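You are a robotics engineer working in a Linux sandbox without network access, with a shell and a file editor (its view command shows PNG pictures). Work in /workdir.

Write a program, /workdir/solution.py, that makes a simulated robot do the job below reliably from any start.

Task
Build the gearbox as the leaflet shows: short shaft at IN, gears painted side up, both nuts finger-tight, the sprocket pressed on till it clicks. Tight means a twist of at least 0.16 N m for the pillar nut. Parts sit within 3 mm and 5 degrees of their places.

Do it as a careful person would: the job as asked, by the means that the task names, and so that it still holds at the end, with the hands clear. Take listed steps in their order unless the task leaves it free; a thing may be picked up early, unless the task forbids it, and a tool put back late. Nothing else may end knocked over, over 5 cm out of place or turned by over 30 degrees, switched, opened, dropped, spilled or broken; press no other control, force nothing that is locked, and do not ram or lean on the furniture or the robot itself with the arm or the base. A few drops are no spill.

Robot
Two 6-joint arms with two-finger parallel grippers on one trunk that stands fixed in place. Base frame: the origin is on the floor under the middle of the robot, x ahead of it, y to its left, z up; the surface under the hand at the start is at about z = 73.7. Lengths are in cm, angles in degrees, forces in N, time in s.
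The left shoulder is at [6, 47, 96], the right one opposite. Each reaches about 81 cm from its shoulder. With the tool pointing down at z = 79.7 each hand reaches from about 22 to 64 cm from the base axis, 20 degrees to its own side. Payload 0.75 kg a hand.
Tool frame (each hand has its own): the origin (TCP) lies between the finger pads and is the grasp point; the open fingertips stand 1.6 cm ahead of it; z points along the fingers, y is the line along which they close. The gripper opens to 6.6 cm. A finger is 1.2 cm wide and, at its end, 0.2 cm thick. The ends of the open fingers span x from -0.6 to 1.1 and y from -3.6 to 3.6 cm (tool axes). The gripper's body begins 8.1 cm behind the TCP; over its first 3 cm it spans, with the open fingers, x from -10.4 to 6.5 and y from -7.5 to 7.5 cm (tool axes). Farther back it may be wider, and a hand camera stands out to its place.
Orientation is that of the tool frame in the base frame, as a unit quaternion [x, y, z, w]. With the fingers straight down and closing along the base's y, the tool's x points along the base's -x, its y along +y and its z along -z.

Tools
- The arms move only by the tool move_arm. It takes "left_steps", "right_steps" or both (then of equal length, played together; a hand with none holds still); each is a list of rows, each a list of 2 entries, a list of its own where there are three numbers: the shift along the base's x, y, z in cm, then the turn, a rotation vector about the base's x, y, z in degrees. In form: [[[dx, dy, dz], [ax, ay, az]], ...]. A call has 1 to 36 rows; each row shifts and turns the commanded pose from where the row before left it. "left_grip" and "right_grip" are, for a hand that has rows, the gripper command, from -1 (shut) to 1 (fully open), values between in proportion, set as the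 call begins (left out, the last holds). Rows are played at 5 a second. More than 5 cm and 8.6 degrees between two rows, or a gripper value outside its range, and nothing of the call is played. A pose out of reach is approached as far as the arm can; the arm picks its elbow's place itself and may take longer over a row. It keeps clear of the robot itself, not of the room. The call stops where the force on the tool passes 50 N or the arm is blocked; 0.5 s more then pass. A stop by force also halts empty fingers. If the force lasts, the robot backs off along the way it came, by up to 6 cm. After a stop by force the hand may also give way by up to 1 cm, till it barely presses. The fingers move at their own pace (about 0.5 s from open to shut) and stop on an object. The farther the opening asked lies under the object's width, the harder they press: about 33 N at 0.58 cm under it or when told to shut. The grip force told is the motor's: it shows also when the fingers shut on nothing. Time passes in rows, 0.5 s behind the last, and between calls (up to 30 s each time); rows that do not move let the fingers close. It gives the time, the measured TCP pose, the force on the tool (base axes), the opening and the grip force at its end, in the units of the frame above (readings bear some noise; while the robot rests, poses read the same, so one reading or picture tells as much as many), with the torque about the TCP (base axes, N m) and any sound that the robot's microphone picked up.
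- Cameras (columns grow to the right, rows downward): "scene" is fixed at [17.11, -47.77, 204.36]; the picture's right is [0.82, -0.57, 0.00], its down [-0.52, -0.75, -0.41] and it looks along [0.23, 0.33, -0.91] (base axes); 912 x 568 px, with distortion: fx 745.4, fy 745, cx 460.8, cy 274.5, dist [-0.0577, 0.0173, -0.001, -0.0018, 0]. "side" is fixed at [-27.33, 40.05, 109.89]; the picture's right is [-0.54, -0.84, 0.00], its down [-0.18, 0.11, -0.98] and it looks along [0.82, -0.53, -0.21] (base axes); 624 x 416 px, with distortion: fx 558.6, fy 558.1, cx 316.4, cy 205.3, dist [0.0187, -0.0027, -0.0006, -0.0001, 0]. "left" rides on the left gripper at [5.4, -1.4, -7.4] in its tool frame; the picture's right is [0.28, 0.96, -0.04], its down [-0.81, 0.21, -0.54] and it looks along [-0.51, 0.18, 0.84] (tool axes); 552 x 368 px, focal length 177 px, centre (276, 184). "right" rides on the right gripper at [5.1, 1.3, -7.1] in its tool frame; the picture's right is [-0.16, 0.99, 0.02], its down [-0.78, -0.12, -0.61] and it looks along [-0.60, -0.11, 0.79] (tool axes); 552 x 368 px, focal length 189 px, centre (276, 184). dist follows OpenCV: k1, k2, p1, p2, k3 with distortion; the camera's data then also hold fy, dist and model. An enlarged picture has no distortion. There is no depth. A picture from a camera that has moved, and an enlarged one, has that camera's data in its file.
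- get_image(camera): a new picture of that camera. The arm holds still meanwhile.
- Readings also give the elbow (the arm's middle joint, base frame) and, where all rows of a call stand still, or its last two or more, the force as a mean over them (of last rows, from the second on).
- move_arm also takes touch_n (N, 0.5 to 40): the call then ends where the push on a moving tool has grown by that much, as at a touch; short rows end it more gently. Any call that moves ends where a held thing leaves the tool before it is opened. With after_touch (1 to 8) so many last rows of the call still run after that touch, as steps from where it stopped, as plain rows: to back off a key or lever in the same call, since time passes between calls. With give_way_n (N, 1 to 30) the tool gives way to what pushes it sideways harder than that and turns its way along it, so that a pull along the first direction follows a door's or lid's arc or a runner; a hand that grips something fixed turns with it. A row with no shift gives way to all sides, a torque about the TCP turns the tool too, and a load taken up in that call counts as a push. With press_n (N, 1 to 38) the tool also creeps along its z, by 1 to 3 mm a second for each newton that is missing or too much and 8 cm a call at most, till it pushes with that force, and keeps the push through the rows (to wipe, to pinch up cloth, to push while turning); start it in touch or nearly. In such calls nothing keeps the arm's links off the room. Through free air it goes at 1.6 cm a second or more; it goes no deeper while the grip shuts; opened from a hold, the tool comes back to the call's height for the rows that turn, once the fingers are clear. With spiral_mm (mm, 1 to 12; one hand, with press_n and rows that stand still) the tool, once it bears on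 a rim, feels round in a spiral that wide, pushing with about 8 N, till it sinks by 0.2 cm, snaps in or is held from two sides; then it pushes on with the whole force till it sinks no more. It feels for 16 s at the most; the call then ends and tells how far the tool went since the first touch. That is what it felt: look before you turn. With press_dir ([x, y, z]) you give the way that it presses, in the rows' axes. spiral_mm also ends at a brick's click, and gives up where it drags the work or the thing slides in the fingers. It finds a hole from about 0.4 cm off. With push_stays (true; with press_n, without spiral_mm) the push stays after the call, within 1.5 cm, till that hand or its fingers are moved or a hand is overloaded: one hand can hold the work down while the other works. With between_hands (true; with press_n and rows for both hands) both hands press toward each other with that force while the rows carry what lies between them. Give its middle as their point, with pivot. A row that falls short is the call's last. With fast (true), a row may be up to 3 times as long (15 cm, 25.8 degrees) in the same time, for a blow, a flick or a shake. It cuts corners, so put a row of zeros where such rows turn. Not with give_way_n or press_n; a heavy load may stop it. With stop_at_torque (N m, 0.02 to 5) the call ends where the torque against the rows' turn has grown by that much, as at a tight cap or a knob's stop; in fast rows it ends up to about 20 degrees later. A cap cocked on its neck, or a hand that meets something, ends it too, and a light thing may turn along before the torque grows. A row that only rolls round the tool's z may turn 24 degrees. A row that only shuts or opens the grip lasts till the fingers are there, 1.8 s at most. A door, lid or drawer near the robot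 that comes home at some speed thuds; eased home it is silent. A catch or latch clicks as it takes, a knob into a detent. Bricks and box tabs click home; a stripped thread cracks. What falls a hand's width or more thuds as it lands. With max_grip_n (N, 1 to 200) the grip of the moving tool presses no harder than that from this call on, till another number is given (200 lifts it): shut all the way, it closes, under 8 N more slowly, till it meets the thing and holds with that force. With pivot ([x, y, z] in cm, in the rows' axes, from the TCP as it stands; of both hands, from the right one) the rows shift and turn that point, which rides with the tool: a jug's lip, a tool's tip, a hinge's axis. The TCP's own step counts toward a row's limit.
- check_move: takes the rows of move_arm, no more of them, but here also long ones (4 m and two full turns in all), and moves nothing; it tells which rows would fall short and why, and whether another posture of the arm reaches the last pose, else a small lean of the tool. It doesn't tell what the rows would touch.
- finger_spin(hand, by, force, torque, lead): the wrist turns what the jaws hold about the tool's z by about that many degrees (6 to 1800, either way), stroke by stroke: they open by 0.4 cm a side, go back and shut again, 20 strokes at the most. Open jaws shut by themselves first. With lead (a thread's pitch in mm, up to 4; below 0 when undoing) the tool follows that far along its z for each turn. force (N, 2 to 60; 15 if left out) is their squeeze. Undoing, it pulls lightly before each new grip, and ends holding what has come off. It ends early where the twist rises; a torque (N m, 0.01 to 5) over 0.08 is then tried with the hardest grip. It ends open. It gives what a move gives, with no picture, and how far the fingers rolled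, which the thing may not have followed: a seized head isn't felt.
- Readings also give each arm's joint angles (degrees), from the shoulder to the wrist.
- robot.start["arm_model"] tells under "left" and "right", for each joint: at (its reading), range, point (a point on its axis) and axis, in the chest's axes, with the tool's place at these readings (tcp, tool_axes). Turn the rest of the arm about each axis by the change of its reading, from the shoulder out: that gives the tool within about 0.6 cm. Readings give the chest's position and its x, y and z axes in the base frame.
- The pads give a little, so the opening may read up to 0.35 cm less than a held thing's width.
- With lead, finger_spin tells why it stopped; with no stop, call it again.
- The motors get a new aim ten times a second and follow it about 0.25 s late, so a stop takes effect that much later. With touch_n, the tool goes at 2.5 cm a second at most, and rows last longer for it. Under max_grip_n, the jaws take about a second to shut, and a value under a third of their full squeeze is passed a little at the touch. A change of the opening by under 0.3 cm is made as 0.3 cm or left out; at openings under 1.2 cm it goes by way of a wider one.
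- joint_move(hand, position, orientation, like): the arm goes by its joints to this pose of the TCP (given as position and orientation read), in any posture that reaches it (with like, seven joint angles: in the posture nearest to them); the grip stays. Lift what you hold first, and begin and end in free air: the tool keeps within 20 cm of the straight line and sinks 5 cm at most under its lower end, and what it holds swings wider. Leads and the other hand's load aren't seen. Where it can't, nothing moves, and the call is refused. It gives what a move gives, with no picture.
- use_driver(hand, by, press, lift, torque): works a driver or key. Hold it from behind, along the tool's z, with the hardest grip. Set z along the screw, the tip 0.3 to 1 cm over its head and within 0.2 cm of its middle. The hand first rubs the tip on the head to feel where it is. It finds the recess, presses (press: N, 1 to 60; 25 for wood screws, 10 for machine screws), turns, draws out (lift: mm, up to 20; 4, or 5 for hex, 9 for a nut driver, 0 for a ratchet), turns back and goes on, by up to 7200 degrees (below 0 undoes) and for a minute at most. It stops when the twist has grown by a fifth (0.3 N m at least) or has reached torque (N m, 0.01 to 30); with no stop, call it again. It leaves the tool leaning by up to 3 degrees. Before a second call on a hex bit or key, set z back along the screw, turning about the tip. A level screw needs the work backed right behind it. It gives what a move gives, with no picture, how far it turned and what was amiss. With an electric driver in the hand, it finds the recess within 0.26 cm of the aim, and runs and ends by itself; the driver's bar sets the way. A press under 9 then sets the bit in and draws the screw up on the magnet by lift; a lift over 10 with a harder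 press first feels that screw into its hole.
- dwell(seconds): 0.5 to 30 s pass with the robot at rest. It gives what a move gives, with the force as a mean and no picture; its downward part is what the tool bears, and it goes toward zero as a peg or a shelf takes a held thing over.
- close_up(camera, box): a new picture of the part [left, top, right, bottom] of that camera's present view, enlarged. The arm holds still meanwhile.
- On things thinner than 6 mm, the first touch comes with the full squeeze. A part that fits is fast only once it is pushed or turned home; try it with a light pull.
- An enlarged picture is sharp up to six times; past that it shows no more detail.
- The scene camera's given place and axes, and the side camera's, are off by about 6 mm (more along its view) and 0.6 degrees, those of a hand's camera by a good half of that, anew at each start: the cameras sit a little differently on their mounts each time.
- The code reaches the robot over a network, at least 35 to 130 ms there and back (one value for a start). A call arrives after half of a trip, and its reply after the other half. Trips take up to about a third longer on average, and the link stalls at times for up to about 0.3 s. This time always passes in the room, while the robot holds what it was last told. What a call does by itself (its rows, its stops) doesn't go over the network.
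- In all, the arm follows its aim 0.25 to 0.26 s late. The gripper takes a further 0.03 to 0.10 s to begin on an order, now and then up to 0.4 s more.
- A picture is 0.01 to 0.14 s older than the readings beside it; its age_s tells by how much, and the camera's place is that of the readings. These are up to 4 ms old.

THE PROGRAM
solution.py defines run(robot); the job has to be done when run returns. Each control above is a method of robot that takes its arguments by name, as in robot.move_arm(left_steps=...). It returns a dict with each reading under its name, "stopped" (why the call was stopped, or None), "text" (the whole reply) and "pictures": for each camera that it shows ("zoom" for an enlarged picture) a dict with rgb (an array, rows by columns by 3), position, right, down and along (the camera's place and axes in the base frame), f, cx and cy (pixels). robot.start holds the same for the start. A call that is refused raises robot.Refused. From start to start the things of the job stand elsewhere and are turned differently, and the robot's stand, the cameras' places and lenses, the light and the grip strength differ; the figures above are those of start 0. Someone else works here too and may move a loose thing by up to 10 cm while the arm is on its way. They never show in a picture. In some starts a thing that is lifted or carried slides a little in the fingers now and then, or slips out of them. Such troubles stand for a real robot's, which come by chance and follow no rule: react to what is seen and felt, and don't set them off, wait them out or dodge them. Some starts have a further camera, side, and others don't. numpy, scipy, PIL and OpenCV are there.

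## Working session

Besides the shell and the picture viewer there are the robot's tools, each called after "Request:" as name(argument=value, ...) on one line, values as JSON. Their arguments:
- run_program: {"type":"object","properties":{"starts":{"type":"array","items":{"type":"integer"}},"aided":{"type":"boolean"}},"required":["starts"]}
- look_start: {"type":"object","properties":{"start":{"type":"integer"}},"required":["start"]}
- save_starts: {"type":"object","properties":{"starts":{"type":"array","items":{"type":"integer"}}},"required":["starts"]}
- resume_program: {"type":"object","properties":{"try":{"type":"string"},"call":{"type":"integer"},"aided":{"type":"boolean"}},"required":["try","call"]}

Start 0 reads:
time_s: 0.0
left_position: [33.36, 11.45, 98.91]
left_orientation: [0.002, 1.0, 0.01, -0.008]
left_contact_force: [0.6, 0.6, 0.2]
left_wrist_torque: [-0.03, -0.01, -0.02]
left_opening: 6.59
left_grip_force: 0.0
left_joint angles: [52.4, 19.3, 0.0, 77.2, 0.1, 84.9, 52.1]
left_elbow: [15.48, 34.71, 122.31]
right_position: [30.26, -18.31, 106.85]
right_orientation: [-0.001, 1.0, -0.01, -0.007]
right_contact_force: [0.1, 0.9, 0.0]
right_wrist_torque: [0.04, 0.02, -0.03]
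right_opening: 6.59
right_grip_force: 0.1
right_joint angles: [49.8, 4.1, 0.0, 83.4, -0.1, 93.9, 49.6]
right_elbow: [11.2, -40.8, 125.49]
chest position: [-0.0, -0.01, 96.0]
chest axes: [[1.0, -0.0001, 0.0], [0.0001, 1.0, 0.0], [0.0, 0.0, 1.0]]
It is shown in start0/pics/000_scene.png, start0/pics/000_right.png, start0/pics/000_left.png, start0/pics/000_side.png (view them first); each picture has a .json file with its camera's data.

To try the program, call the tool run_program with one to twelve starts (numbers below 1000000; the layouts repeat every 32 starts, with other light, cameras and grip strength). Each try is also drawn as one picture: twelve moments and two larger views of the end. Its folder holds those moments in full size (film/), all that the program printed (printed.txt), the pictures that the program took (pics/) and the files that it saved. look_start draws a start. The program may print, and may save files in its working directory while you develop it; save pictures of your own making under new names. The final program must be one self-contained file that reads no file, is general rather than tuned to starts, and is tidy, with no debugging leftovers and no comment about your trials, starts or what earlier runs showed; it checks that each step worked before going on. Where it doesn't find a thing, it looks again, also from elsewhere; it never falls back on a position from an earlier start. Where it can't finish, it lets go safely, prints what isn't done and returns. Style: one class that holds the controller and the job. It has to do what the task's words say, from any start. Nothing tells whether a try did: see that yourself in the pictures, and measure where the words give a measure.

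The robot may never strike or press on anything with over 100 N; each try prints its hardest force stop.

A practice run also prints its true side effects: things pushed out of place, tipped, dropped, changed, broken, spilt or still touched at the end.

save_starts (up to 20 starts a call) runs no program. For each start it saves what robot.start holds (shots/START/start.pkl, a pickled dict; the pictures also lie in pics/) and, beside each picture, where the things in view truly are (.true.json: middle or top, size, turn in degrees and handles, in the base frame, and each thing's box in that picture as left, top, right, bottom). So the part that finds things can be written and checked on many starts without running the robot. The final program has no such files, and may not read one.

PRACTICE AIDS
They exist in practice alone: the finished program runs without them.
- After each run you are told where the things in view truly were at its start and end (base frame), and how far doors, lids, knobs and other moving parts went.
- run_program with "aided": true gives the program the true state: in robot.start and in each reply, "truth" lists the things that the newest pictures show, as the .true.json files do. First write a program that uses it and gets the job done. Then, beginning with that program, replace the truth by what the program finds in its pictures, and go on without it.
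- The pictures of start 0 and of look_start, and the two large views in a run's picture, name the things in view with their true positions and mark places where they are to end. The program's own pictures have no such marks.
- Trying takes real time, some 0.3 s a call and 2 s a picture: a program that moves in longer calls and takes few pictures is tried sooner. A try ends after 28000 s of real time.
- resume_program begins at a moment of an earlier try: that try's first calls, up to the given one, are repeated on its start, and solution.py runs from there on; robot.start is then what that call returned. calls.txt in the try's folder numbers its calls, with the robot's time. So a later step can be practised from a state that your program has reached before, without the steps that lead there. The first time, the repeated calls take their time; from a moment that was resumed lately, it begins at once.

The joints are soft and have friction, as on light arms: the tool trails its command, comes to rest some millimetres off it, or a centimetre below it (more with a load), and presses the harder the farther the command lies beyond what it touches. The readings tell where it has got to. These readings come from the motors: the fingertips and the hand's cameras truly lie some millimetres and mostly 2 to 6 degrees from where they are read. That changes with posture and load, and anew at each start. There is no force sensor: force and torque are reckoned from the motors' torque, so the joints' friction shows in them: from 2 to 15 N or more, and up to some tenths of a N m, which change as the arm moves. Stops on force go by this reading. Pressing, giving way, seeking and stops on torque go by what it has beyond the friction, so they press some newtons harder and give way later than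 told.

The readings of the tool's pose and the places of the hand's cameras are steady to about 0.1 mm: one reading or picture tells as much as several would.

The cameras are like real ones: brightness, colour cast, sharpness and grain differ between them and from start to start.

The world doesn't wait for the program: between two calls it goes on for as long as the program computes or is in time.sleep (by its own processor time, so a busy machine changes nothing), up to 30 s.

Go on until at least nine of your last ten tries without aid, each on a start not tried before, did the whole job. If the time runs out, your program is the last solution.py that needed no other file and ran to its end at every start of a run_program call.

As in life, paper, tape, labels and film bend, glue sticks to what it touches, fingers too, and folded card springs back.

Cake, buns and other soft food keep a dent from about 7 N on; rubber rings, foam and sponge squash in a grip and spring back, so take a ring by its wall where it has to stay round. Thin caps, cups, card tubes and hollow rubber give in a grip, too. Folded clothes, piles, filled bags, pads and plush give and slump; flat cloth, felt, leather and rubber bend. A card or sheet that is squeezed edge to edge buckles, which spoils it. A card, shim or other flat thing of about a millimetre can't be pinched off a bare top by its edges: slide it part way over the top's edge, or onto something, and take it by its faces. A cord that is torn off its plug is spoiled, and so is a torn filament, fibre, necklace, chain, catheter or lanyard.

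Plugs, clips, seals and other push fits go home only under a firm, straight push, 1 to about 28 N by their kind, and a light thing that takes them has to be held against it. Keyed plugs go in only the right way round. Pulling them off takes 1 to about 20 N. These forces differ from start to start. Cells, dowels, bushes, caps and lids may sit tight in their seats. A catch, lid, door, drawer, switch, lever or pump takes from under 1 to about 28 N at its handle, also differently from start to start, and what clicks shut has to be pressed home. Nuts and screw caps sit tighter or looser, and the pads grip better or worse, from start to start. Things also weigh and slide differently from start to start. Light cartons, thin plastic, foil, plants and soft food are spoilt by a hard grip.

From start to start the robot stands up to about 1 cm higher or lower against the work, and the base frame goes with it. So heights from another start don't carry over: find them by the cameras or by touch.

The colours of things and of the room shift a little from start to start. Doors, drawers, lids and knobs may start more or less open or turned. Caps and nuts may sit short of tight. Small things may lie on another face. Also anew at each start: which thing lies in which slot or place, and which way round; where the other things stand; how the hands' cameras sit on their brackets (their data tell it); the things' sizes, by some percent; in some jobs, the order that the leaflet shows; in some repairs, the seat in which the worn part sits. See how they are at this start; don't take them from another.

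```bash
cd /workdir; ls -laR . | head -50; cat start0/pics/*.json; nproc; free -g; python3 -c "import cv2, scipy, numpy; print(cv2.__version__, scipy.__version__, numpy.__version__)"; pip list 2>/dev/null
```

```text
.:
total 16
drwxr-xr-x  4 agent agent 4096 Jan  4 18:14 .
drwxr-xr-x 22 root  root  4096 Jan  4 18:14 ..
drwxr-xr-x  2 agent agent 4096 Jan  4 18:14 pics
drwxr-xr-x  3 agent agent 4096 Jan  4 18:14 start0

./pics:
total 8
drwxr-xr-x 2 agent agent 4096 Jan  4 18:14 .
drwxr-xr-x 4 agent agent 4096 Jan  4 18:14 ..

./start0:
total 12
drwxr-xr-x 3 agent agent 4096 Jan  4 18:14 .
drwxr-xr-x 4 agent agent 4096 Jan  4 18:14 ..
drwxr-xr-x 2 agent agent 4096 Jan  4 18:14 pics

./start0/pics:
total 1672
drwxr-xr-x 2 agent agent   4096 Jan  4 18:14 .
drwxr-xr-x 3 agent agent   4096 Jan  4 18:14 ..
-rw-r--r-- 1 agent agent    195 Jan  1  1970 000_left.json
-rw-r--r-- 1 agent agent 295411 Jan  1  1970 000_left.png
-rw-r--r-- 1 agent agent    197 Jan  1  1970 000_right.json
-rw-r--r-- 1 agent agent 283888 Jan  1  1970 000_right.png
-rw-r--r-- 1 agent agent    274 Jan  1  1970 000_scene.json
-rw-r--r-- 1 agent agent 689849 Jan  1  1970 000_scene.png
-rw-r--r-- 1 agent agent    278 Jan  1  1970 000_side.json
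-rw-r--r-- 1 agent agent 407505 Jan  1  1970 000_side.png
{"position": [28.13, 9.91, 106.36], "right": [-0.2716, 0.9602, 0.0648], "down": [0.8227, 0.1968, 0.5332], "along": [0.4993, 0.1982, -0.8435], "f": 176.7, "cx": 276.0, "cy": 184.0, "age_s": 0.036}{"position": [25.27, -16.85, 114.03], "right": [0.1601, 0.9865, -0.0363], "down": [0.7917, -0.1063, 0.6016], "along": [0.5896, -0.125, -0.798], "f": 189.1, "cx": 276.0, "cy": 184.0, "age_s": 0.034}{"position": [17.11, -47.77, 204.36], "right": [0.8196, -0.5729, 0.0], "down": [-0.523, -0.7482, -0.4082], "along": [0.2339, 0.3346, -0.9129], "f": 745.4, "cx": 460.8, "cy": 274.5, "fy": 745.0, "dist": [-0.0577, 0.0173, -0.001, -0.0018, 0], "model": "radial", "age_s": 0.06}{"position": [-27.33, 40.05, 109.89], "right": [-0.5419, -0.8404, 0.0], "down": [-0.1776, 0.1145, -0.9774], "along": [0.8215, -0.5297, -0.2113], "f": 558.6, "cx": 316.4, "cy": 205.3, "fy": 558.1, "dist": [0.0187, -0.0027, -0.0006, -0.0001, 0], "model": "radial", "age_s": 0.066}2
               total        used        free      shared  buff/cache   available
Mem:               3           0           3           0           0           3
Swap:              0           0           0
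4.12.0 1.16.1 2.3.5
```

View /workdir/start0/pics/000_scene.png

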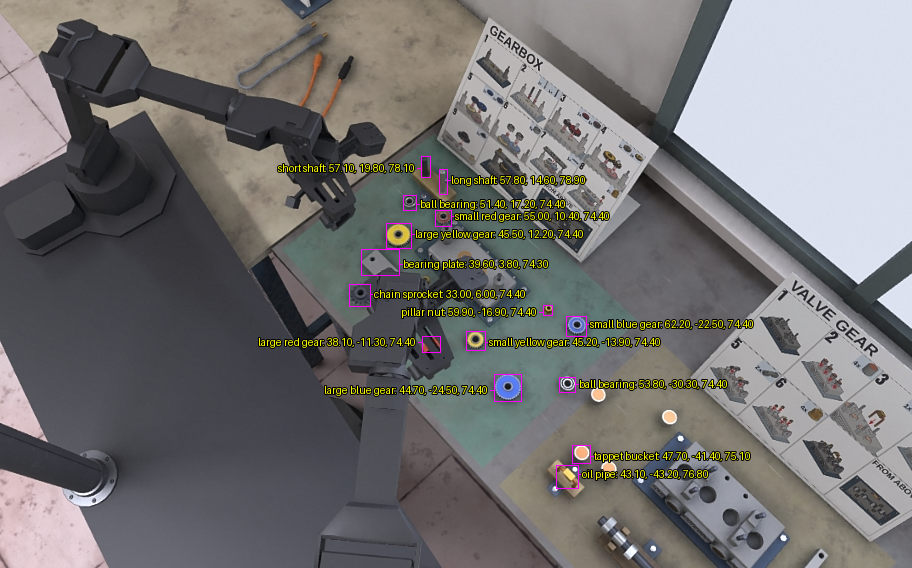

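View /workdir/start0/pics/000_right.png

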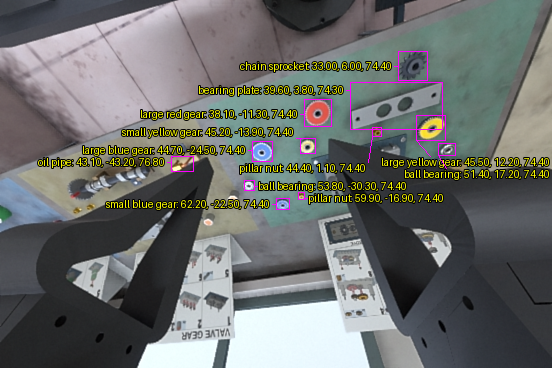

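View /workdir/start0/pics/000_left.png

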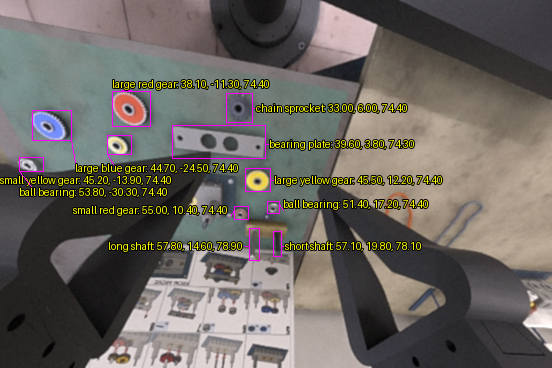

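View /workdir/start0/pics/000_side.png

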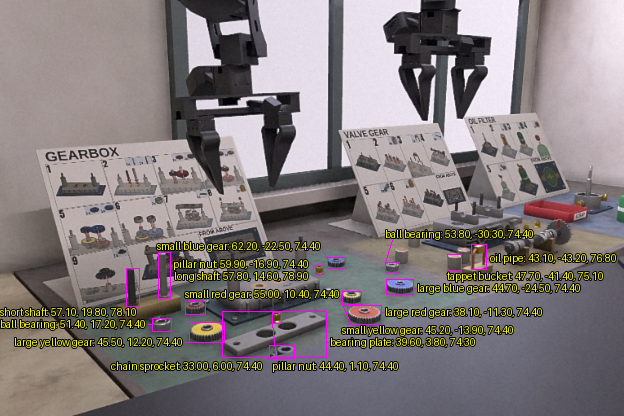

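Request:
save_starts(starts=[0,1,2,3,4,5,6,7,8,9,10,11,12,13,14,15])

```text
shots/0: start.pkl, pics/000_scene.true.json, pics/000_right.true.json, pics/000_left.true.json, pics/000_side.true.json
shots/1: start.pkl, pics/000_scene.true.json, pics/000_right.true.json, pics/000_left.true.json, pics/000_side.true.json
shots/2: start.pkl, pics/000_scene.true.json, pics/000_right.true.json, pics/000_left.true.json, pics/000_side.true.json
shots/3: start.pkl, pics/000_scene.true.json, pics/000_right.true.json, pics/000_left.true.json, pics/000_side.true.json
shots/4: start.pkl, pics/000_scene.true.json, pics/000_right.true.json, pics/000_left.true.json, pics/000_side.true.json
shots/5: start.pkl, pics/000_scene.true.json, pics/000_right.true.json, pics/000_left.true.json, pics/000_side.true.json
shots/6: start.pkl, pics/000_scene.true.json, pics/000_right.true.json, pics/000_left.true.json, pics/000_side.true.json
shots/7: start.pkl, pics/000_scene.true.json, pics/000_right.true.json, pics/000_left.true.json, pics/000_side.true.json
shots/8: start.pkl, pics/000_scene.true.json, pics/000_right.true.json, pics/000_left.true.json, pics/000_side.true.json
shots/9: start.pkl, pics/000_scene.true.json, pics/000_right.true.json, pics/000_left.true.json, pics/000_side.true.json
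shots/10: start.pkl, pics/000_scene.true.json, pics/000_right.true.json, pics/000_left.true.json, pics/000_side.true.json
shots/11: start.pkl, pics/000_scene.true.json, pics/000_right.true.json, pics/000_left.true.json, pics/000_side.true.json
shots/12: start.pkl, pics/000_scene.true.json, pics/000_right.true.json, pics/000_left.true.json, pics/000_side.true.json
shots/13: start.pkl, pics/000_scene.true.json, pics/000_right.true.json, pics/000_left.true.json, pics/000_side.true.json
shots/14: start.pkl, pics/000_scene.true.json, pics/000_right.true.json, pics/000_left.true.json, pics/000_side.true.json
shots/15: start.pkl, pics/000_scene.true.json, pics/000_right.true.json, pics/000_left.true.json, pics/000_side.true.json
```

```bash
cd /workdir; ls shots/0/pics; cat shots/0/pics/000_scene.true.json; echo; python3 -c "
import pickle
d=pickle.load(open('shots/0/start.pkl','rb'))
for k,v in d.items():
    if k=='pictures':
        for c,p in v.items(): print(c,{a:(b.shape if a=='rgb' else b) for a,b in p.items()})
    else: print(k,repr(v))
"
```

```text
000_left.json
000_left.png
000_left.true.json
000_right.json
000_right.png
000_right.true.json
000_scene.json
000_scene.png
000_scene.true.json
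000_side.json
000_side.png
000_side.true.json
{"time_s": 0.0, "things": [{"name": "short shaft", "centre": [57.1, 19.8, 78.1], "size": [1.8, 1.8, 8.0], "yaw": -83.0, "tilt": 0, "foot_top_z": [74.1, 82.1], "box": [421, 156, 430, 177]}, {"name": "long shaft", "centre": [57.8, 14.6, 78.9], "size": [1.8, 1.8, 9.5], "yaw": -83.0, "tilt": 0, "foot_top_z": [74.1, 83.6], "box": [439, 169, 447, 194]}, {"name": "small red gear", "centre": [55.0, 10.4, 74.4], "size": [2.9, 2.9, 1.3], "yaw": 148.0, "tilt": 0, "foot_top_z": [73.7, 75.1], "box": [435, 210, 451, 226]}, {"name": "large red gear", "centre": [38.1, -11.3, 74.4], "size": [5.0, 5.0, 1.3], "yaw": -75.0, "tilt": 0, "foot_top_z": [73.7, 75.1], "box": [422, 336, 440, 352]}, {"name": "large yellow gear", "centre": [45.5, 12.2, 74.4], "size": [4.7, 4.7, 1.3], "yaw": 136.0, "tilt": 0, "foot_top_z": [73.7, 75.1], "box": [386, 223, 411, 248]}, {"name": "small yellow gear", "centre": [45.2, -13.9, 74.4], "size": [3.1, 3.1, 1.3], "yaw": -45.0, "tilt": 0, "foot_top_z": [73.7, 75.1], "box": [466, 331, 485, 350]}, {"name": "small blue gear", "centre": [62.2, -22.5, 74.4], "size": [3.2, 3.2, 1.3], "yaw": -50.0, "tilt": 0, "foot_top_z": [73.7, 75.1], "box": [566, 316, 586, 336]}, {"name": "large blue gear", "centre": [44.7, -24.5, 74.4], "size": [4.6, 4.6, 1.3], "yaw": -99.0, "tilt": 0, "foot_top_z": [73.7, 75.1], "box": [494, 374, 521, 401]}, {"name": "ball bearing", "centre": [51.4, 17.2, 74.4], "size": [2.6, 2.6, 1.2], "yaw": 104.0, "tilt": 0, "foot_top_z": [73.7, 75.0], "box": [403, 195, 416, 210]}, {"name": "ball bearing", "centre": [53.8, -30.3, 74.4], "size": [2.6, 2.6, 1.2], "yaw": 38.0, "tilt": 0, "foot_top_z": [73.7, 75.0], "box": [559, 377, 575, 392]}, {"name": "bearing plate", "centre": [39.6, 3.8, 74.3], "size": [16.2, 4.0, 1.1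], "yaw": -81.0, "tilt": 0, "foot_top_z": [73.7, 74.9], "box": [361, 249, 399, 275]}, {"name": "pillar nut", "centre": [59.9, -16.9, 74.4], "size": [1.6, 1.6, 1.3], "yaw": 128.0, "tilt": 0, "foot_top_z": [73.7, 75.1], "box": [543, 305, 552, 315]}, {"name": "pillar nut", "centre": [44.4, 1.1, 74.4], "size": [1.6, 1.6, 1.3], "yaw": 175.0, "tilt": 0, "foot_top_z": [73.7, 75.1]}, {"name": "chain sprocket", "centre": [33.0, 6.0, 74.4], "size": [4.3, 4.3, 1.4], "yaw": 137.0, "tilt": 0, "foot_top_z": [73.7, 75.2], "box": [349, 284, 370, 306]}, {"name": "oil pipe", "centre": [43.1, -43.2, 76.8], "size": [4.4, 1.1, 5.4], "yaw": -83.0, "tilt": 0, "foot_top_z": [74.1, 79.5], "box": [556, 465, 578, 488]}, {"name": "tappet bucket", "centre": [47.7, -41.4, 75.1], "size": [2.6, 2.6, 2.7], "yaw": -36.0, "tilt": 0, "foot_top_z": [73.7, 76.5], "box": [572, 445, 590, 463]}]}
stopped None
text 'time_s: 0.0\nleft_position: [33.36, 11.45, 98.91]\nleft_orientation: [0.002, 1.0, 0.01, -0.008]\nleft_contact_force: [0.6, 0.6, 0.2]\nleft_wrist_torque: [-0.03, -0.01, -0.02]\nleft_opening: 6.59\nleft_grip_force: 0.0\nleft_joint angles: [52.4, 19.3, 0.0, 77.2, 0.1, 84.9, 52.1]\nleft_elbow: [15.48, 34.71, 122.31]\nright_position: [30.26, -18.31, 106.85]\nright_orientation: [-0.001, 1.0, -0.01, -0.007]\nright_contact_force: [0.1, 0.9, 0.0]\nright_wrist_torque: [0.04, 0.02, -0.03]\nright_opening: 6.59\nright_grip_force: 0.1\nright_joint angles: [49.8, 4.1, 0.0, 83.4, -0.1, 93.9, 49.6]\nright_elbow: [11.2, -40.8, 125.49]\nchest position: [-0.0, -0.01, 96.0]\nchest axes: [[1.0, -0.0001, 0.0], [0.0001, 1.0, 0.0], [0.0, 0.0, 1.0]]'
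time_s 0.0
left_position [33.36, 11.45, 98.91]
left_orientation [0.002, 1.0, 0.01, -0.008]
left_contact_force [0.6, 0.6, 0.2]
left_wrist_torque [-0.03, -0.01, -0.02]
left_opening 6.59
left_grip_force 0.0
left_joint angles [52.4, 19.3, 0.0, 77.2, 0.1, 84.9, 52.1]
left_elbow [15.48, 34.71, 122.31]
right_position [30.26, -18.31, 106.85]
right_orientation [-0.001, 1.0, -0.01, -0.007]
right_contact_force [0.1, 0.9, 0.0]
right_wrist_torque [0.04, 0.02, -0.03]
right_opening 6.59
right_grip_force 0.1
right_joint angles [49.8, 4.1, 0.0, 83.4, -0.1, 93.9, 49.6]
right_elbow [11.2, -40.8, 125.49]
chest position [-0.0, -0.01, 96.0]
chest axes [[1.0, -0.0001, 0.0], [0.0001, 1.0, 0.0], [0.0, 0.0, 1.0]]
scene {'position': array([ 17.11, -47.77, 204.36]), 'right': array([ 0.8196, -0.5729,  0.    ]), 'down': array([-0.523 , -0.7482, -0.4082]), 'along': array([ 0.2339,  0.3346, -0.9129]), 'f': 745.4, 'cx': 460.8, 'cy': 274.5, 'fy': 745.0, 'dist': array([-0.0577,  0.0173, -0.001 , -0.0018,  0.    ]), 'model': 'radial', 'age_s': 0.06, 'rgb': (568, 912, 3)}
right {'position': array([ 25.27, -16.85, 114.03]), 'right': array([ 0.1601,  0.9865, -0.0363]), 'down': array([ 0.7917, -0.1063,  0.6016]), 'along': array([ 0.5896, -0.125 , -0.798 ]), 'f': 189.1, 'cx': 276.0, 'cy': 184.0, 'age_s': 0.034, 'rgb': (368, 552, 3)}
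left {'position': array([ 28.13,   9.91, 106.36]), 'right': array([-0.2716,  0.9602,  0.0648]), 'down': array([0.8227, 0.1968, 0.5332]), 'along': array([ 0.4993,  0.1982, -0.8435]), 'f': 176.7, 'cx': 276.0, 'cy': 184.0, 'age_s': 0.036, 'rgb': (368, 552, 3)}
side {'position': array([-27.33,  40.05, 109.89]), 'right': array([-0.5419, -0.8404,  0.    ]), 'down': array([-0.1776,  0.1145, -0.9774]), 'along': array([ 0.8215, -0.5297, -0.2113]), 'f': 558.6, 'cx': 316.4, 'cy': 205.3, 'fy': 558.1, 'dist': array([ 0.0187, -0.0027, -0.0006, -0.0001,  0.    ]), 'model': 'radial', 'age_s': 0.066, 'rgb': (416, 624, 3)}
arm_model {'left': {'at': [52.4, 19.35, 0.0, 77.22, 0.05, 84.85, 52.1], 'range': [[-175.0, 175.0], [-104.0, 70.0], [0.0, 0.0], [2.0, 178.0], [-175.0, 175.0], [-105.0, 126.0], [-175.0, 175.0]], 'point': [[6.0, 47.0, -4.81], [6.0, 47.0, 0.0], [6.0, 47.0, 0.0], [15.49, 34.67, 26.33], [27.62, 18.93, 24.05], [33.68, 11.06, 22.9], [33.51, 11.26, 12.43]], 'axis': [[0.0, 0.0, -1.0], [0.7923, 0.6102, 0.0], [0.0, 0.0, 0.0], [0.7923, 0.6102, 0.0], [-0.6062, 0.7871, 0.1144], [0.7922, 0.6102, -0.0009], [0.0159, -0.0191, 0.9997]], 'slides': [False, False, False, False, False, False, False], 'tcp': [33.37, 11.44, 2.93], 'tool_axes': [[-0.9999, 0.0041, 0.0152], [0.0044, 0.9998, 0.019], [-0.0151, 0.0191, -0.9997]]}, 'right': {'at': [49.83, 4.06, 0.0, 83.4, -0.07, 93.89, 49.62], 'range': [[-175.0, 175.0], [-104.0, 70.0], [0.0, 0.0], [2.0, 178.0], [-175.0, 175.0], [-105.0, 126.0], [-175.0, 175.0]], 'point': [[6.0, -47.0, -4.8], [6.0, -47.0, 0.0], [6.0, -47.0, 0.0], [11.2, -40.84, 29.5], [24.09, -25.57, 30.39], [30.53, -17.93, 30.83], [30.38, -18.13, 20.36]], 'axis': [[0.0, 0.0, 1.0], [-0.7642, 0.645, 0.0], [0.0, 0.0, 0.0], [-0.7642, 0.645, 0.0], [0.6444, 0.7634, 0.0442], [-0.7641, 0.645,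 -0.0013], [-0.0143, -0.0189, -0.9997]], 'slides': [False, False, False, False, False, False, False], 'tcp': [30.25, -18.31, 10.86], 'tool_axes': [[-0.9999, -0.0027, 0.0135], [-0.0029, 0.9998, -0.0188], [-0.0135, -0.0189, -0.9997]]}}
```

Request:
save_starts(starts=[16,17,18,19])

```text
shots/16: start.pkl, pics/000_scene.true.json, pics/000_right.true.json, pics/000_left.true.json, pics/000_side.true.json
shots/17: start.pkl, pics/000_scene.true.json, pics/000_right.true.json, pics/000_left.true.json, pics/000_side.true.json
shots/18: start.pkl, pics/000_scene.true.json, pics/000_right.true.json, pics/000_left.true.json, pics/000_side.true.json
shots/19: start.pkl, pics/000_scene.true.json, pics/000_right.true.json, pics/000_left.true.json, pics/000_side.true.json
```

```bash
cd /workdir; mkdir -p tmp; cat > mont.py <<'E'
import sys, cv2, numpy as np
def mont(ims, cols, out, scale=1.0):
    ims=[cv2.resize(i,None,fx=scale,fy=scale,interpolation=cv2.INTER_AREA if scale<1 else cv2.INTER_CUBIC) for i in ims]
    h=max(i.shape[0] for i in ims); w=max(i.shape[1] for i in ims)
    rows=(len(ims)+cols-1)//cols
    M=np.zeros((rows*h,cols*w,3),np.uint8)
    for k,i in enumerate(ims):
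        M[k//cols*h:k//cols*h+i.shape[0],k%cols*w:k%cols*w+i.shape[1]]=i
    cv2.imwrite(out,M)
if __name__=='__main__':
    out=sys.argv[1]; cols=int(sys.argv[2]); sc=float(sys.argv[3])
    mont([cv2.imread(f) for f in sys.argv[4:]],cols,out,sc)
E
python3 mont.py tmp/a.png 2 1 shots/{0,1,2,3,4,5}/pics/000_scene.png; python3 mont.py tmp/b.png 2 1 shots/{6,7,8,9,10,11}/pics/000_scene.png; ls shots/*/pics/*side.png | wc -l
```

```text
20
```

View /workdir/tmp/a.png

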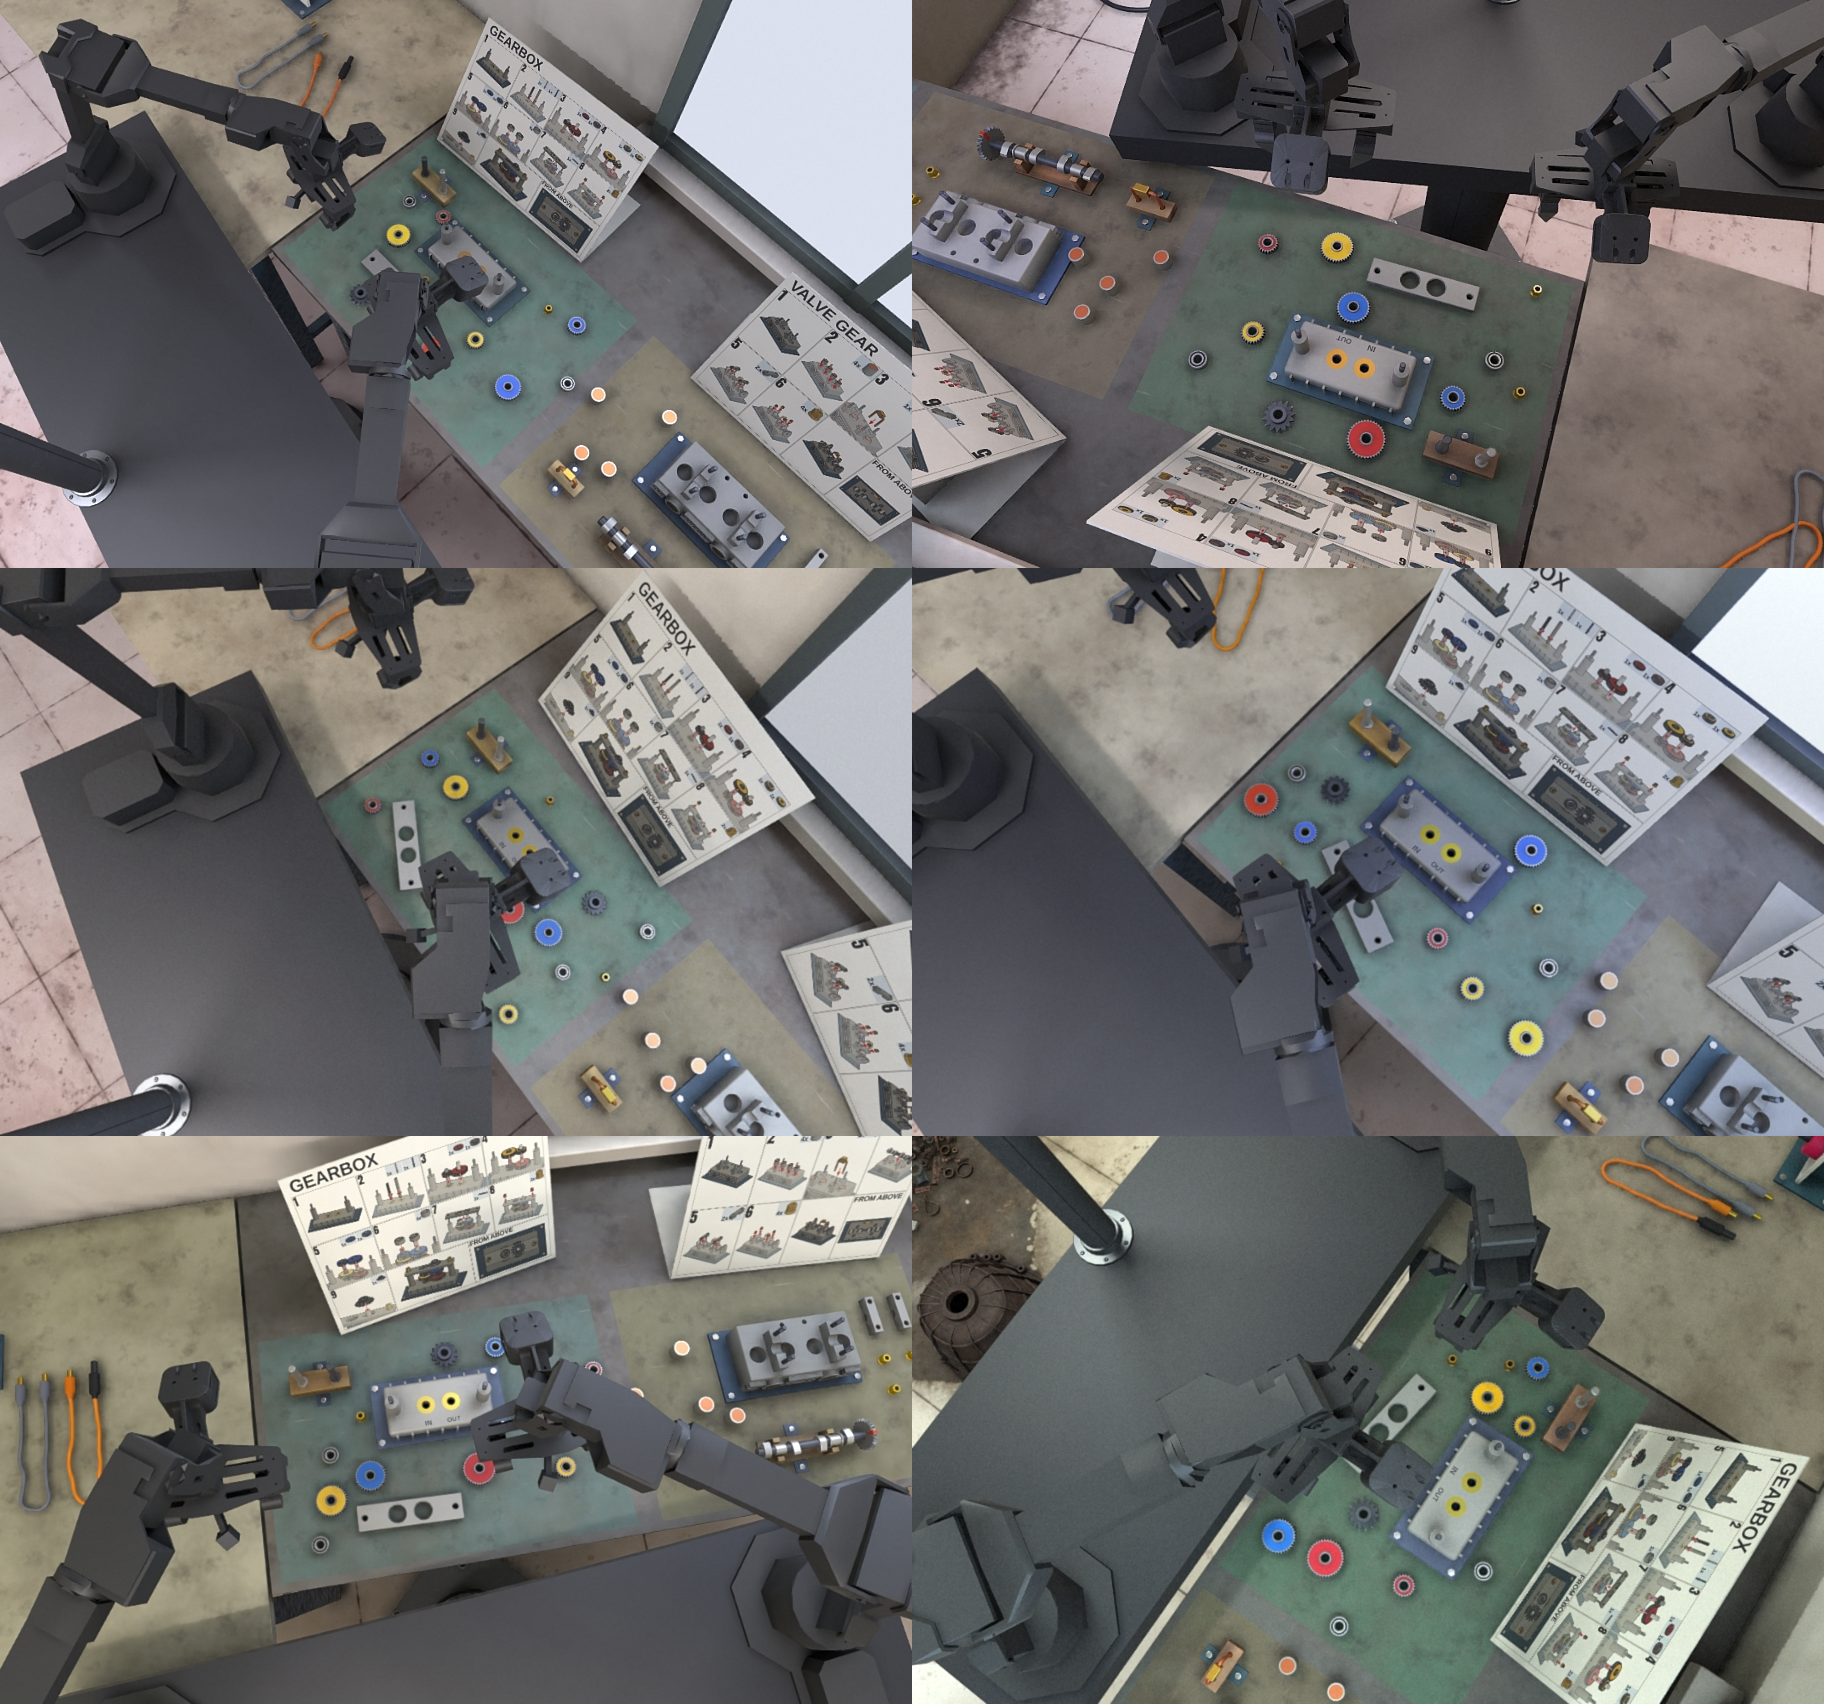

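View /workdir/tmp/b.png

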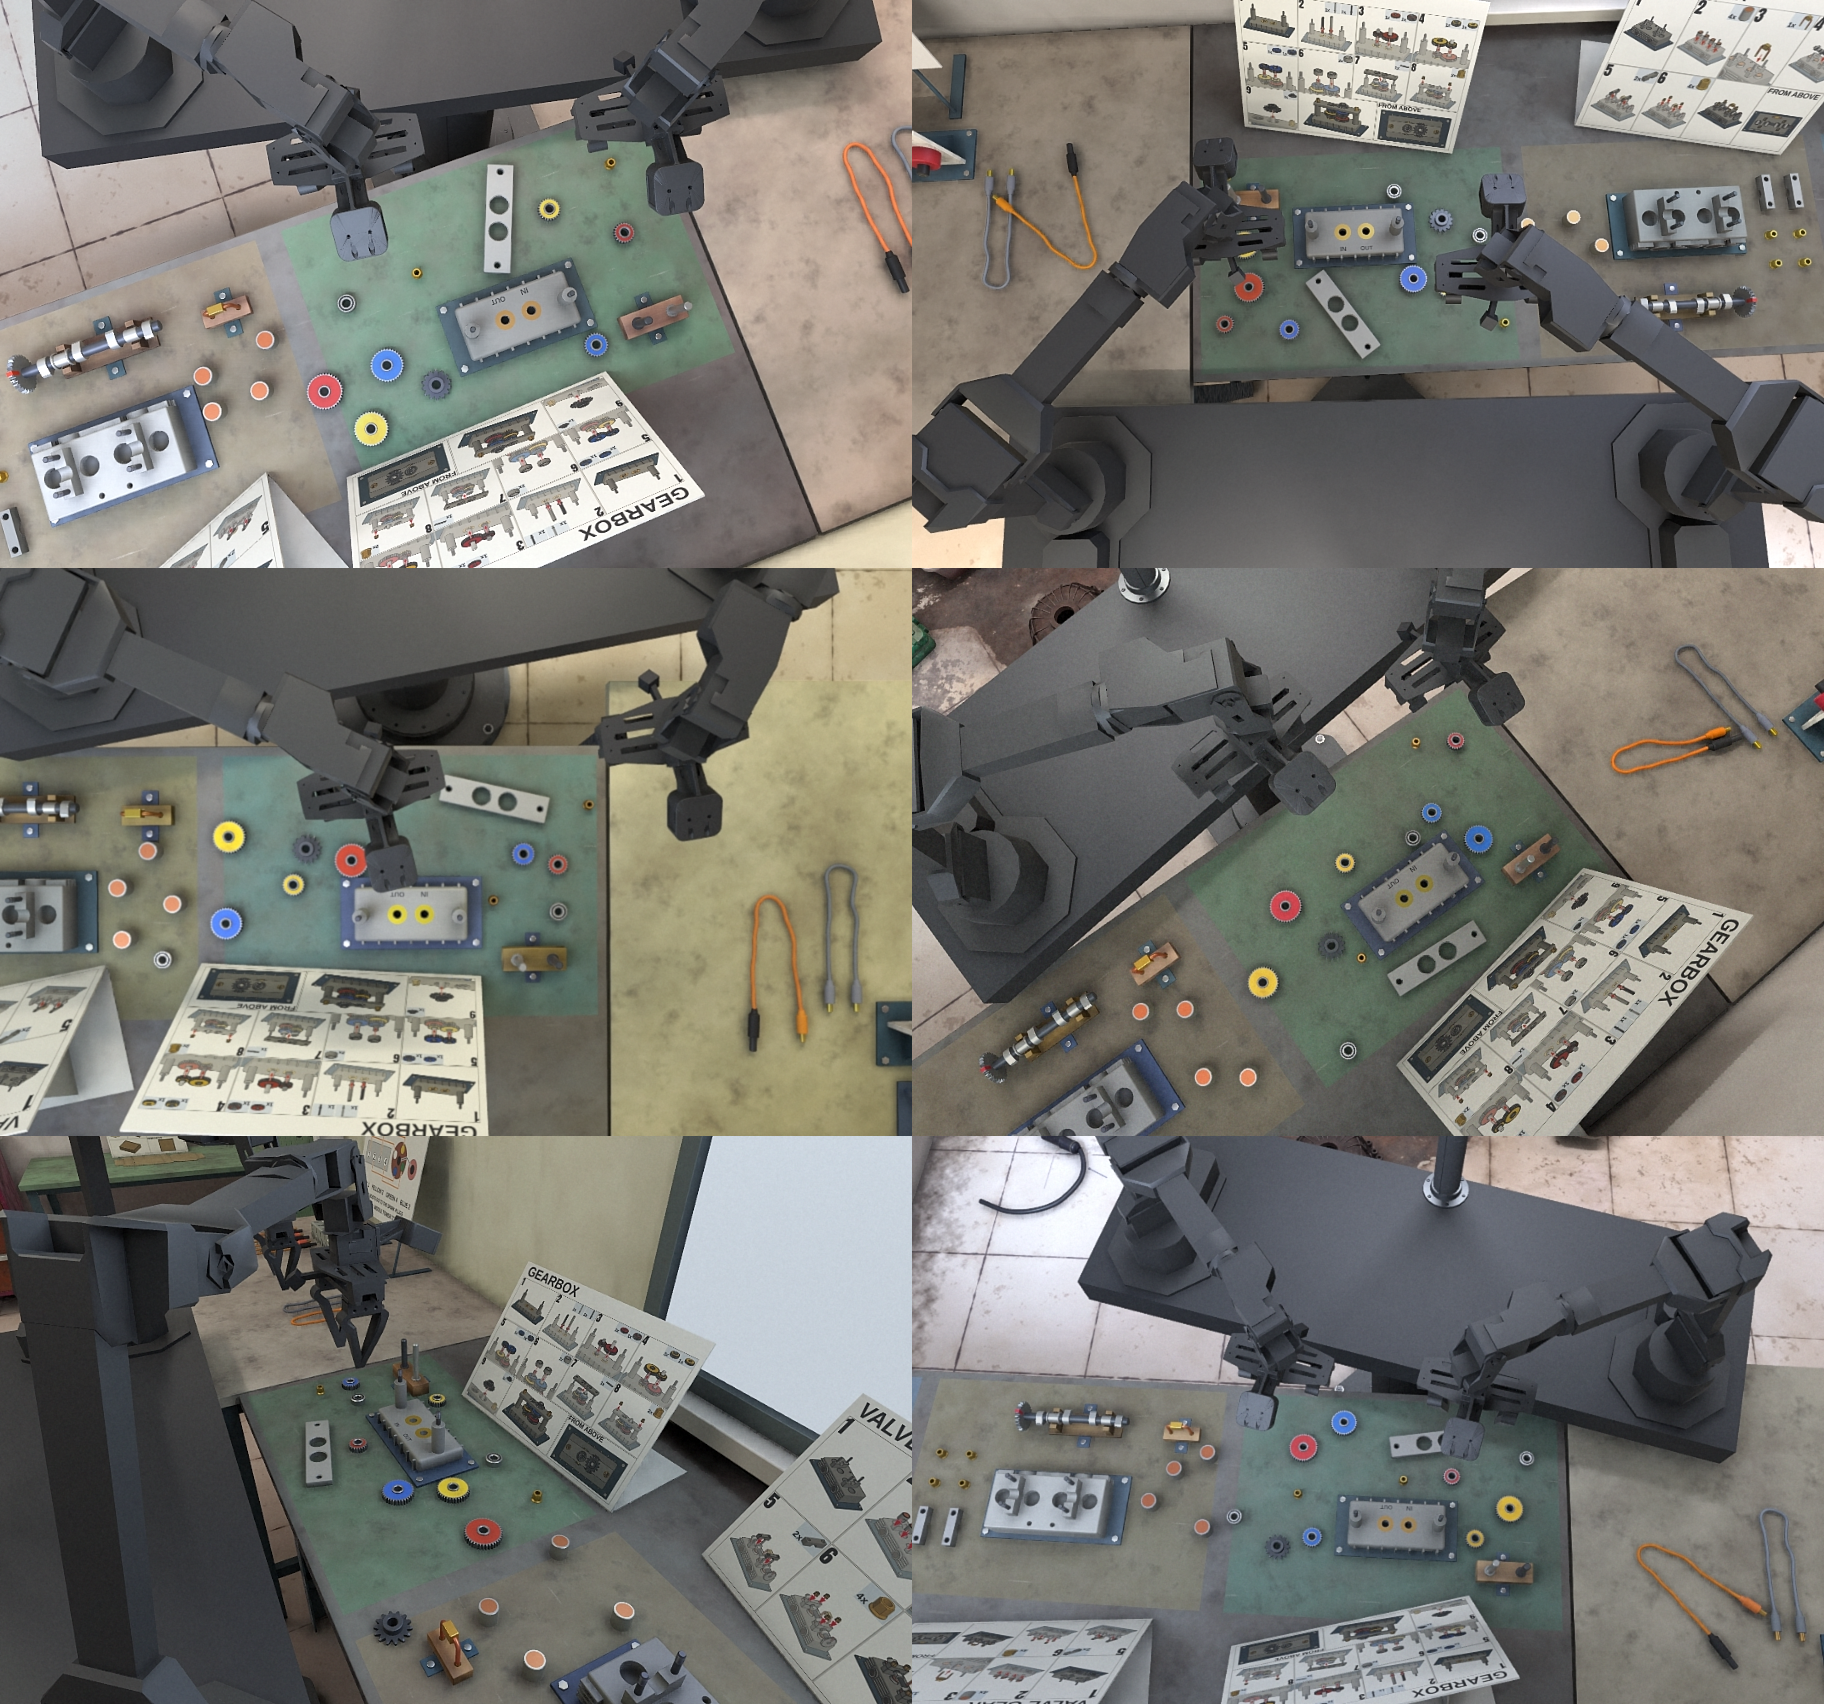

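```bash
cd /workdir; cat > solution.py <<'E'
import numpy as np, pickle
def run(robot):
    print([a for a in dir(robot) if not a.startswith('_')])
    r=robot.move_arm(left_steps=[[[0,3,1],[0,0,0]]]*8, right_steps=[[[-0.5,-2,0],[0,0,0]]]*8)
    print(r['text']); print(list(r.keys()), list(r['pictures'].keys()))
    r=robot.get_image(camera='scene'); print(r['text'])
    r=robot.get_image(camera='side')
    for cam,box in [('scene',[430,10,670,270]),('scene',[450,30,600,130]),('scene',[520,90,670,190]),('scene',[430,80,580,180]),('scene',[480,140,630,260]),('side',[30,130,270,320]),('side',[30,150,134,219]),('side',[130,150,234,219]),('side',[50,195,154,264]),('side',[150,185,254,254]),('side',[60,240,164,309]),('side',[150,225,254,294]),('scene',[400,210,552,330]),('scene',[370,140,522,250]),('side',[200,250,340,340])]:
        r=robot.close_up(camera=cam,box=box)
        print({a:(b.shape if a=='rgb' else b) for a,b in r['pictures']['zoom'].items()})
    print(r['text'])
    print(r.get('truth'))
E
```

```text
(no output)
```

Request:
run_program(starts=[0], aided=true)

```text
start 0: the program ran to its end; ended at 4 s after 18 calls; force stops 0; side effects: none; picture: runs/003_start0/film.png
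truly, at the start (base frame, cm): short shaft middle [57.1, 19.8, 78.1], turned -83.0 degrees; long shaft middle [57.8, 14.6, 78.9], turned -83.0 degrees; small red gear middle [55.0, 10.4, 74.4], turned 148.0 degrees; large red gear middle [38.1, -11.3, 74.4], turned -75.0 degrees; large yellow gear middle [45.5, 12.2, 74.4], turned 136.0 degrees; small yellow gear middle [45.2, -13.9, 74.4], turned -45.0 degrees; small blue gear middle [62.2, -22.5, 74.4], turned -50.0 degrees; large blue gear middle [44.7, -24.5, 74.4], turned -99.0 degrees; ball bearing middle [51.4, 17.2, 74.4], turned 104.0 degrees; ball bearing middle [53.8, -30.3, 74.4], turned 38.0 degrees; bearing plate middle [39.6, 3.8, 74.3], turned -81.0 degrees; pillar nut middle [59.9, -16.9, 74.4], turned 128.0 degrees; pillar nut middle [44.4, 1.1, 74.4], turned 175.0 degrees; chain sprocket middle [33.0, 6.0, 74.4], turned 137.0 degrees; oil pipe middle [43.1, -43.2, 76.8], turned -83.0 degrees; tappet bucket middle [47.7, -41.4, 75.1], turned -36.0 degrees
truly, at the end (base frame, cm): short shaft middle [57.1, 19.8, 78.1], turned -83.0 degrees; long shaft middle [57.8, 14.6, 78.9], turned -83.0 degrees; small red gear middle [55.0, 10.4, 74.4], turned 148.0 degrees; large red gear middle [38.1, -11.3, 74.4], turned -75.0 degrees; large yellow gear middle [45.5, 12.2, 74.4], turned 136.0 degrees; small yellow gear middle [45.2, -13.9, 74.4], turned -45.0 degrees; small blue gear middle [62.2, -22.5, 74.4], turned -50.0 degrees; large blue gear middle [44.7, -24.5, 74.4], turned -99.0 degrees; ball bearing middle [51.4, 17.2, 74.4], turned 104.0 degrees; ball bearing middle [53.8, -30.3, 74.4], turned 38.0 degrees; bearing plate middle [39.6, 3.8, 74.3], turned -81.0 degrees; pillar nut middle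 [59.9, -16.9, 74.4], turned 128.0 degrees; pillar nut middle [44.4, 1.1, 74.4], turned 175.0 degrees; chain sprocket middle [33.0, 6.0, 74.4], turned 137.0 degrees; oil pipe middle [43.1, -43.2, 76.8], turned -83.0 degrees; orange plug lead middle [47.6, 48.4, 74.1]

{'position': array([-27.33,  40.05, 109.89]), 'right': array([-0.5419, -0.8404,  0.    ]), 'down': array([-0.1776,  0.1145, -0.9774]), 'along': array([ 0.8215, -0.5297, -0.2113]), 'f': 2491.9, 'cx': 518.7, 'cy': -193.5, 'age_s': 0.062, 'rgb': (414, 624, 3)}
4.46 times; it has an f, cx and cy of its own
[{'name': 'short shaft', 'centre': [57.1, 19.8, 78.1], 'size': [1.8, 1.8, 8.0], 'yaw': -83.0, 'tilt': 0, 'foot_top_z': [74.1, 82.1]}, {'name': 'long shaft', 'centre': [57.8, 14.6, 78.9], 'size': [1.8, 1.8, 9.5], 'yaw': -83.0, 'tilt': 0, 'foot_top_z': [74.1, 83.6]}, {'name': 'small red gear', 'centre': [55.0, 10.4, 74.4], 'size': [2.9, 2.9, 1.3], 'yaw': 148.0, 'tilt': 0, 'foot_top_z': [73.7, 75.1]}, {'name': 'large red gear', 'centre': [38.1, -11.3, 74.4], 'size': [5.0, 5.0, 1.3], 'yaw': -75.0, 'tilt': 0, 'foot_top_z': [73.7, 75.1]}, {'name': 'large yellow gear', 'centre': [45.5, 12.2, 74.4], 'size': [4.7, 4.7, 1.3], 'yaw': 136.0, 'tilt': 0, 'foot_top_z': [73.7, 75.1]}, {'name': 'small yellow gear', 'centre': [45.2, -13.9, 74.4], 'size': [3.1, 3.1, 1.3], 'yaw': -45.0, 'tilt': 0, 'foot_top_z': [73.7, 75.1]}, {'name': 'small blue gear', 'centre': [62.2, -22.5, 74.4], 'size': [3.2, 3.2, 1.3], 'yaw': -50.0, 'tilt': 0, 'foot_top_z': [73.7, 75.1]}, {'name': 'large blue gear', 'centre': [44.7, -24.5, 74.4], 'size': [4.6, 4.6, 1.3], 'yaw': -99.0, 'tilt': 0, 'foot_top_z': [73.7, 75.1]}, {'name': 'ball bearing', 'centre': [51.4, 17.2, 74.4], 'size': [2.6, 2.6, 1.2], 'yaw': 104.0, 'tilt': 0, 'foot_top_z': [73.7, 75.0]},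 {'name': 'ball bearing', 'centre': [53.8, -30.3, 74.4], 'size': [2.6, 2.6, 1.2], 'yaw': 38.0, 'tilt': 0, 'foot_top_z': [73.7, 75.0]}, {'name': 'bearing plate', 'centre': [39.6, 3.8, 74.3], 'size': [16.2, 4.0, 1.1], 'yaw': -81.0, 'tilt': 0, 'foot_top_z': [73.7, 74.9]}, {'name': 'pillar nut', 'centre': [59.9, -16.9, 74.4], 'size': [1.6, 1.6, 1.3], 'yaw': 128.0, 'tilt': 0, 'foot_top_z': [73.7, 75.1]}, {'name': 'pillar nut', 'centre': [44.4, 1.1, 74.4], 'size': [1.6, 1.6, 1.3], 'yaw': 175.0, 'tilt': 0, 'foot_top_z': [73.7, 75.1]}, {'name': 'chain sprocket', 'centre': [33.0, 6.0, 74.4], 'size': [4.3, 4.3, 1.4], 'yaw': 137.0, 'tilt': 0, 'foot_top_z': [73.7, 75.2]}, {'name': 'oil pipe', 'centre': [43.1, -43.2, 76.8], 'size': [4.4, 1.1, 5.4], 'yaw': -83.0, 'tilt': 0, 'foot_top_z': [74.1, 79.5]}, {'name': 'orange plug lead', 'centre': [47.6, 48.4, 74.1], 'corners': [[40.6, 43.8, 74.0], [42.4, 42.2, 74.0], [56.1, 51.1, 74.6], [53.2, 56.8, 74.5]], 'top_z': 74.6}]
```

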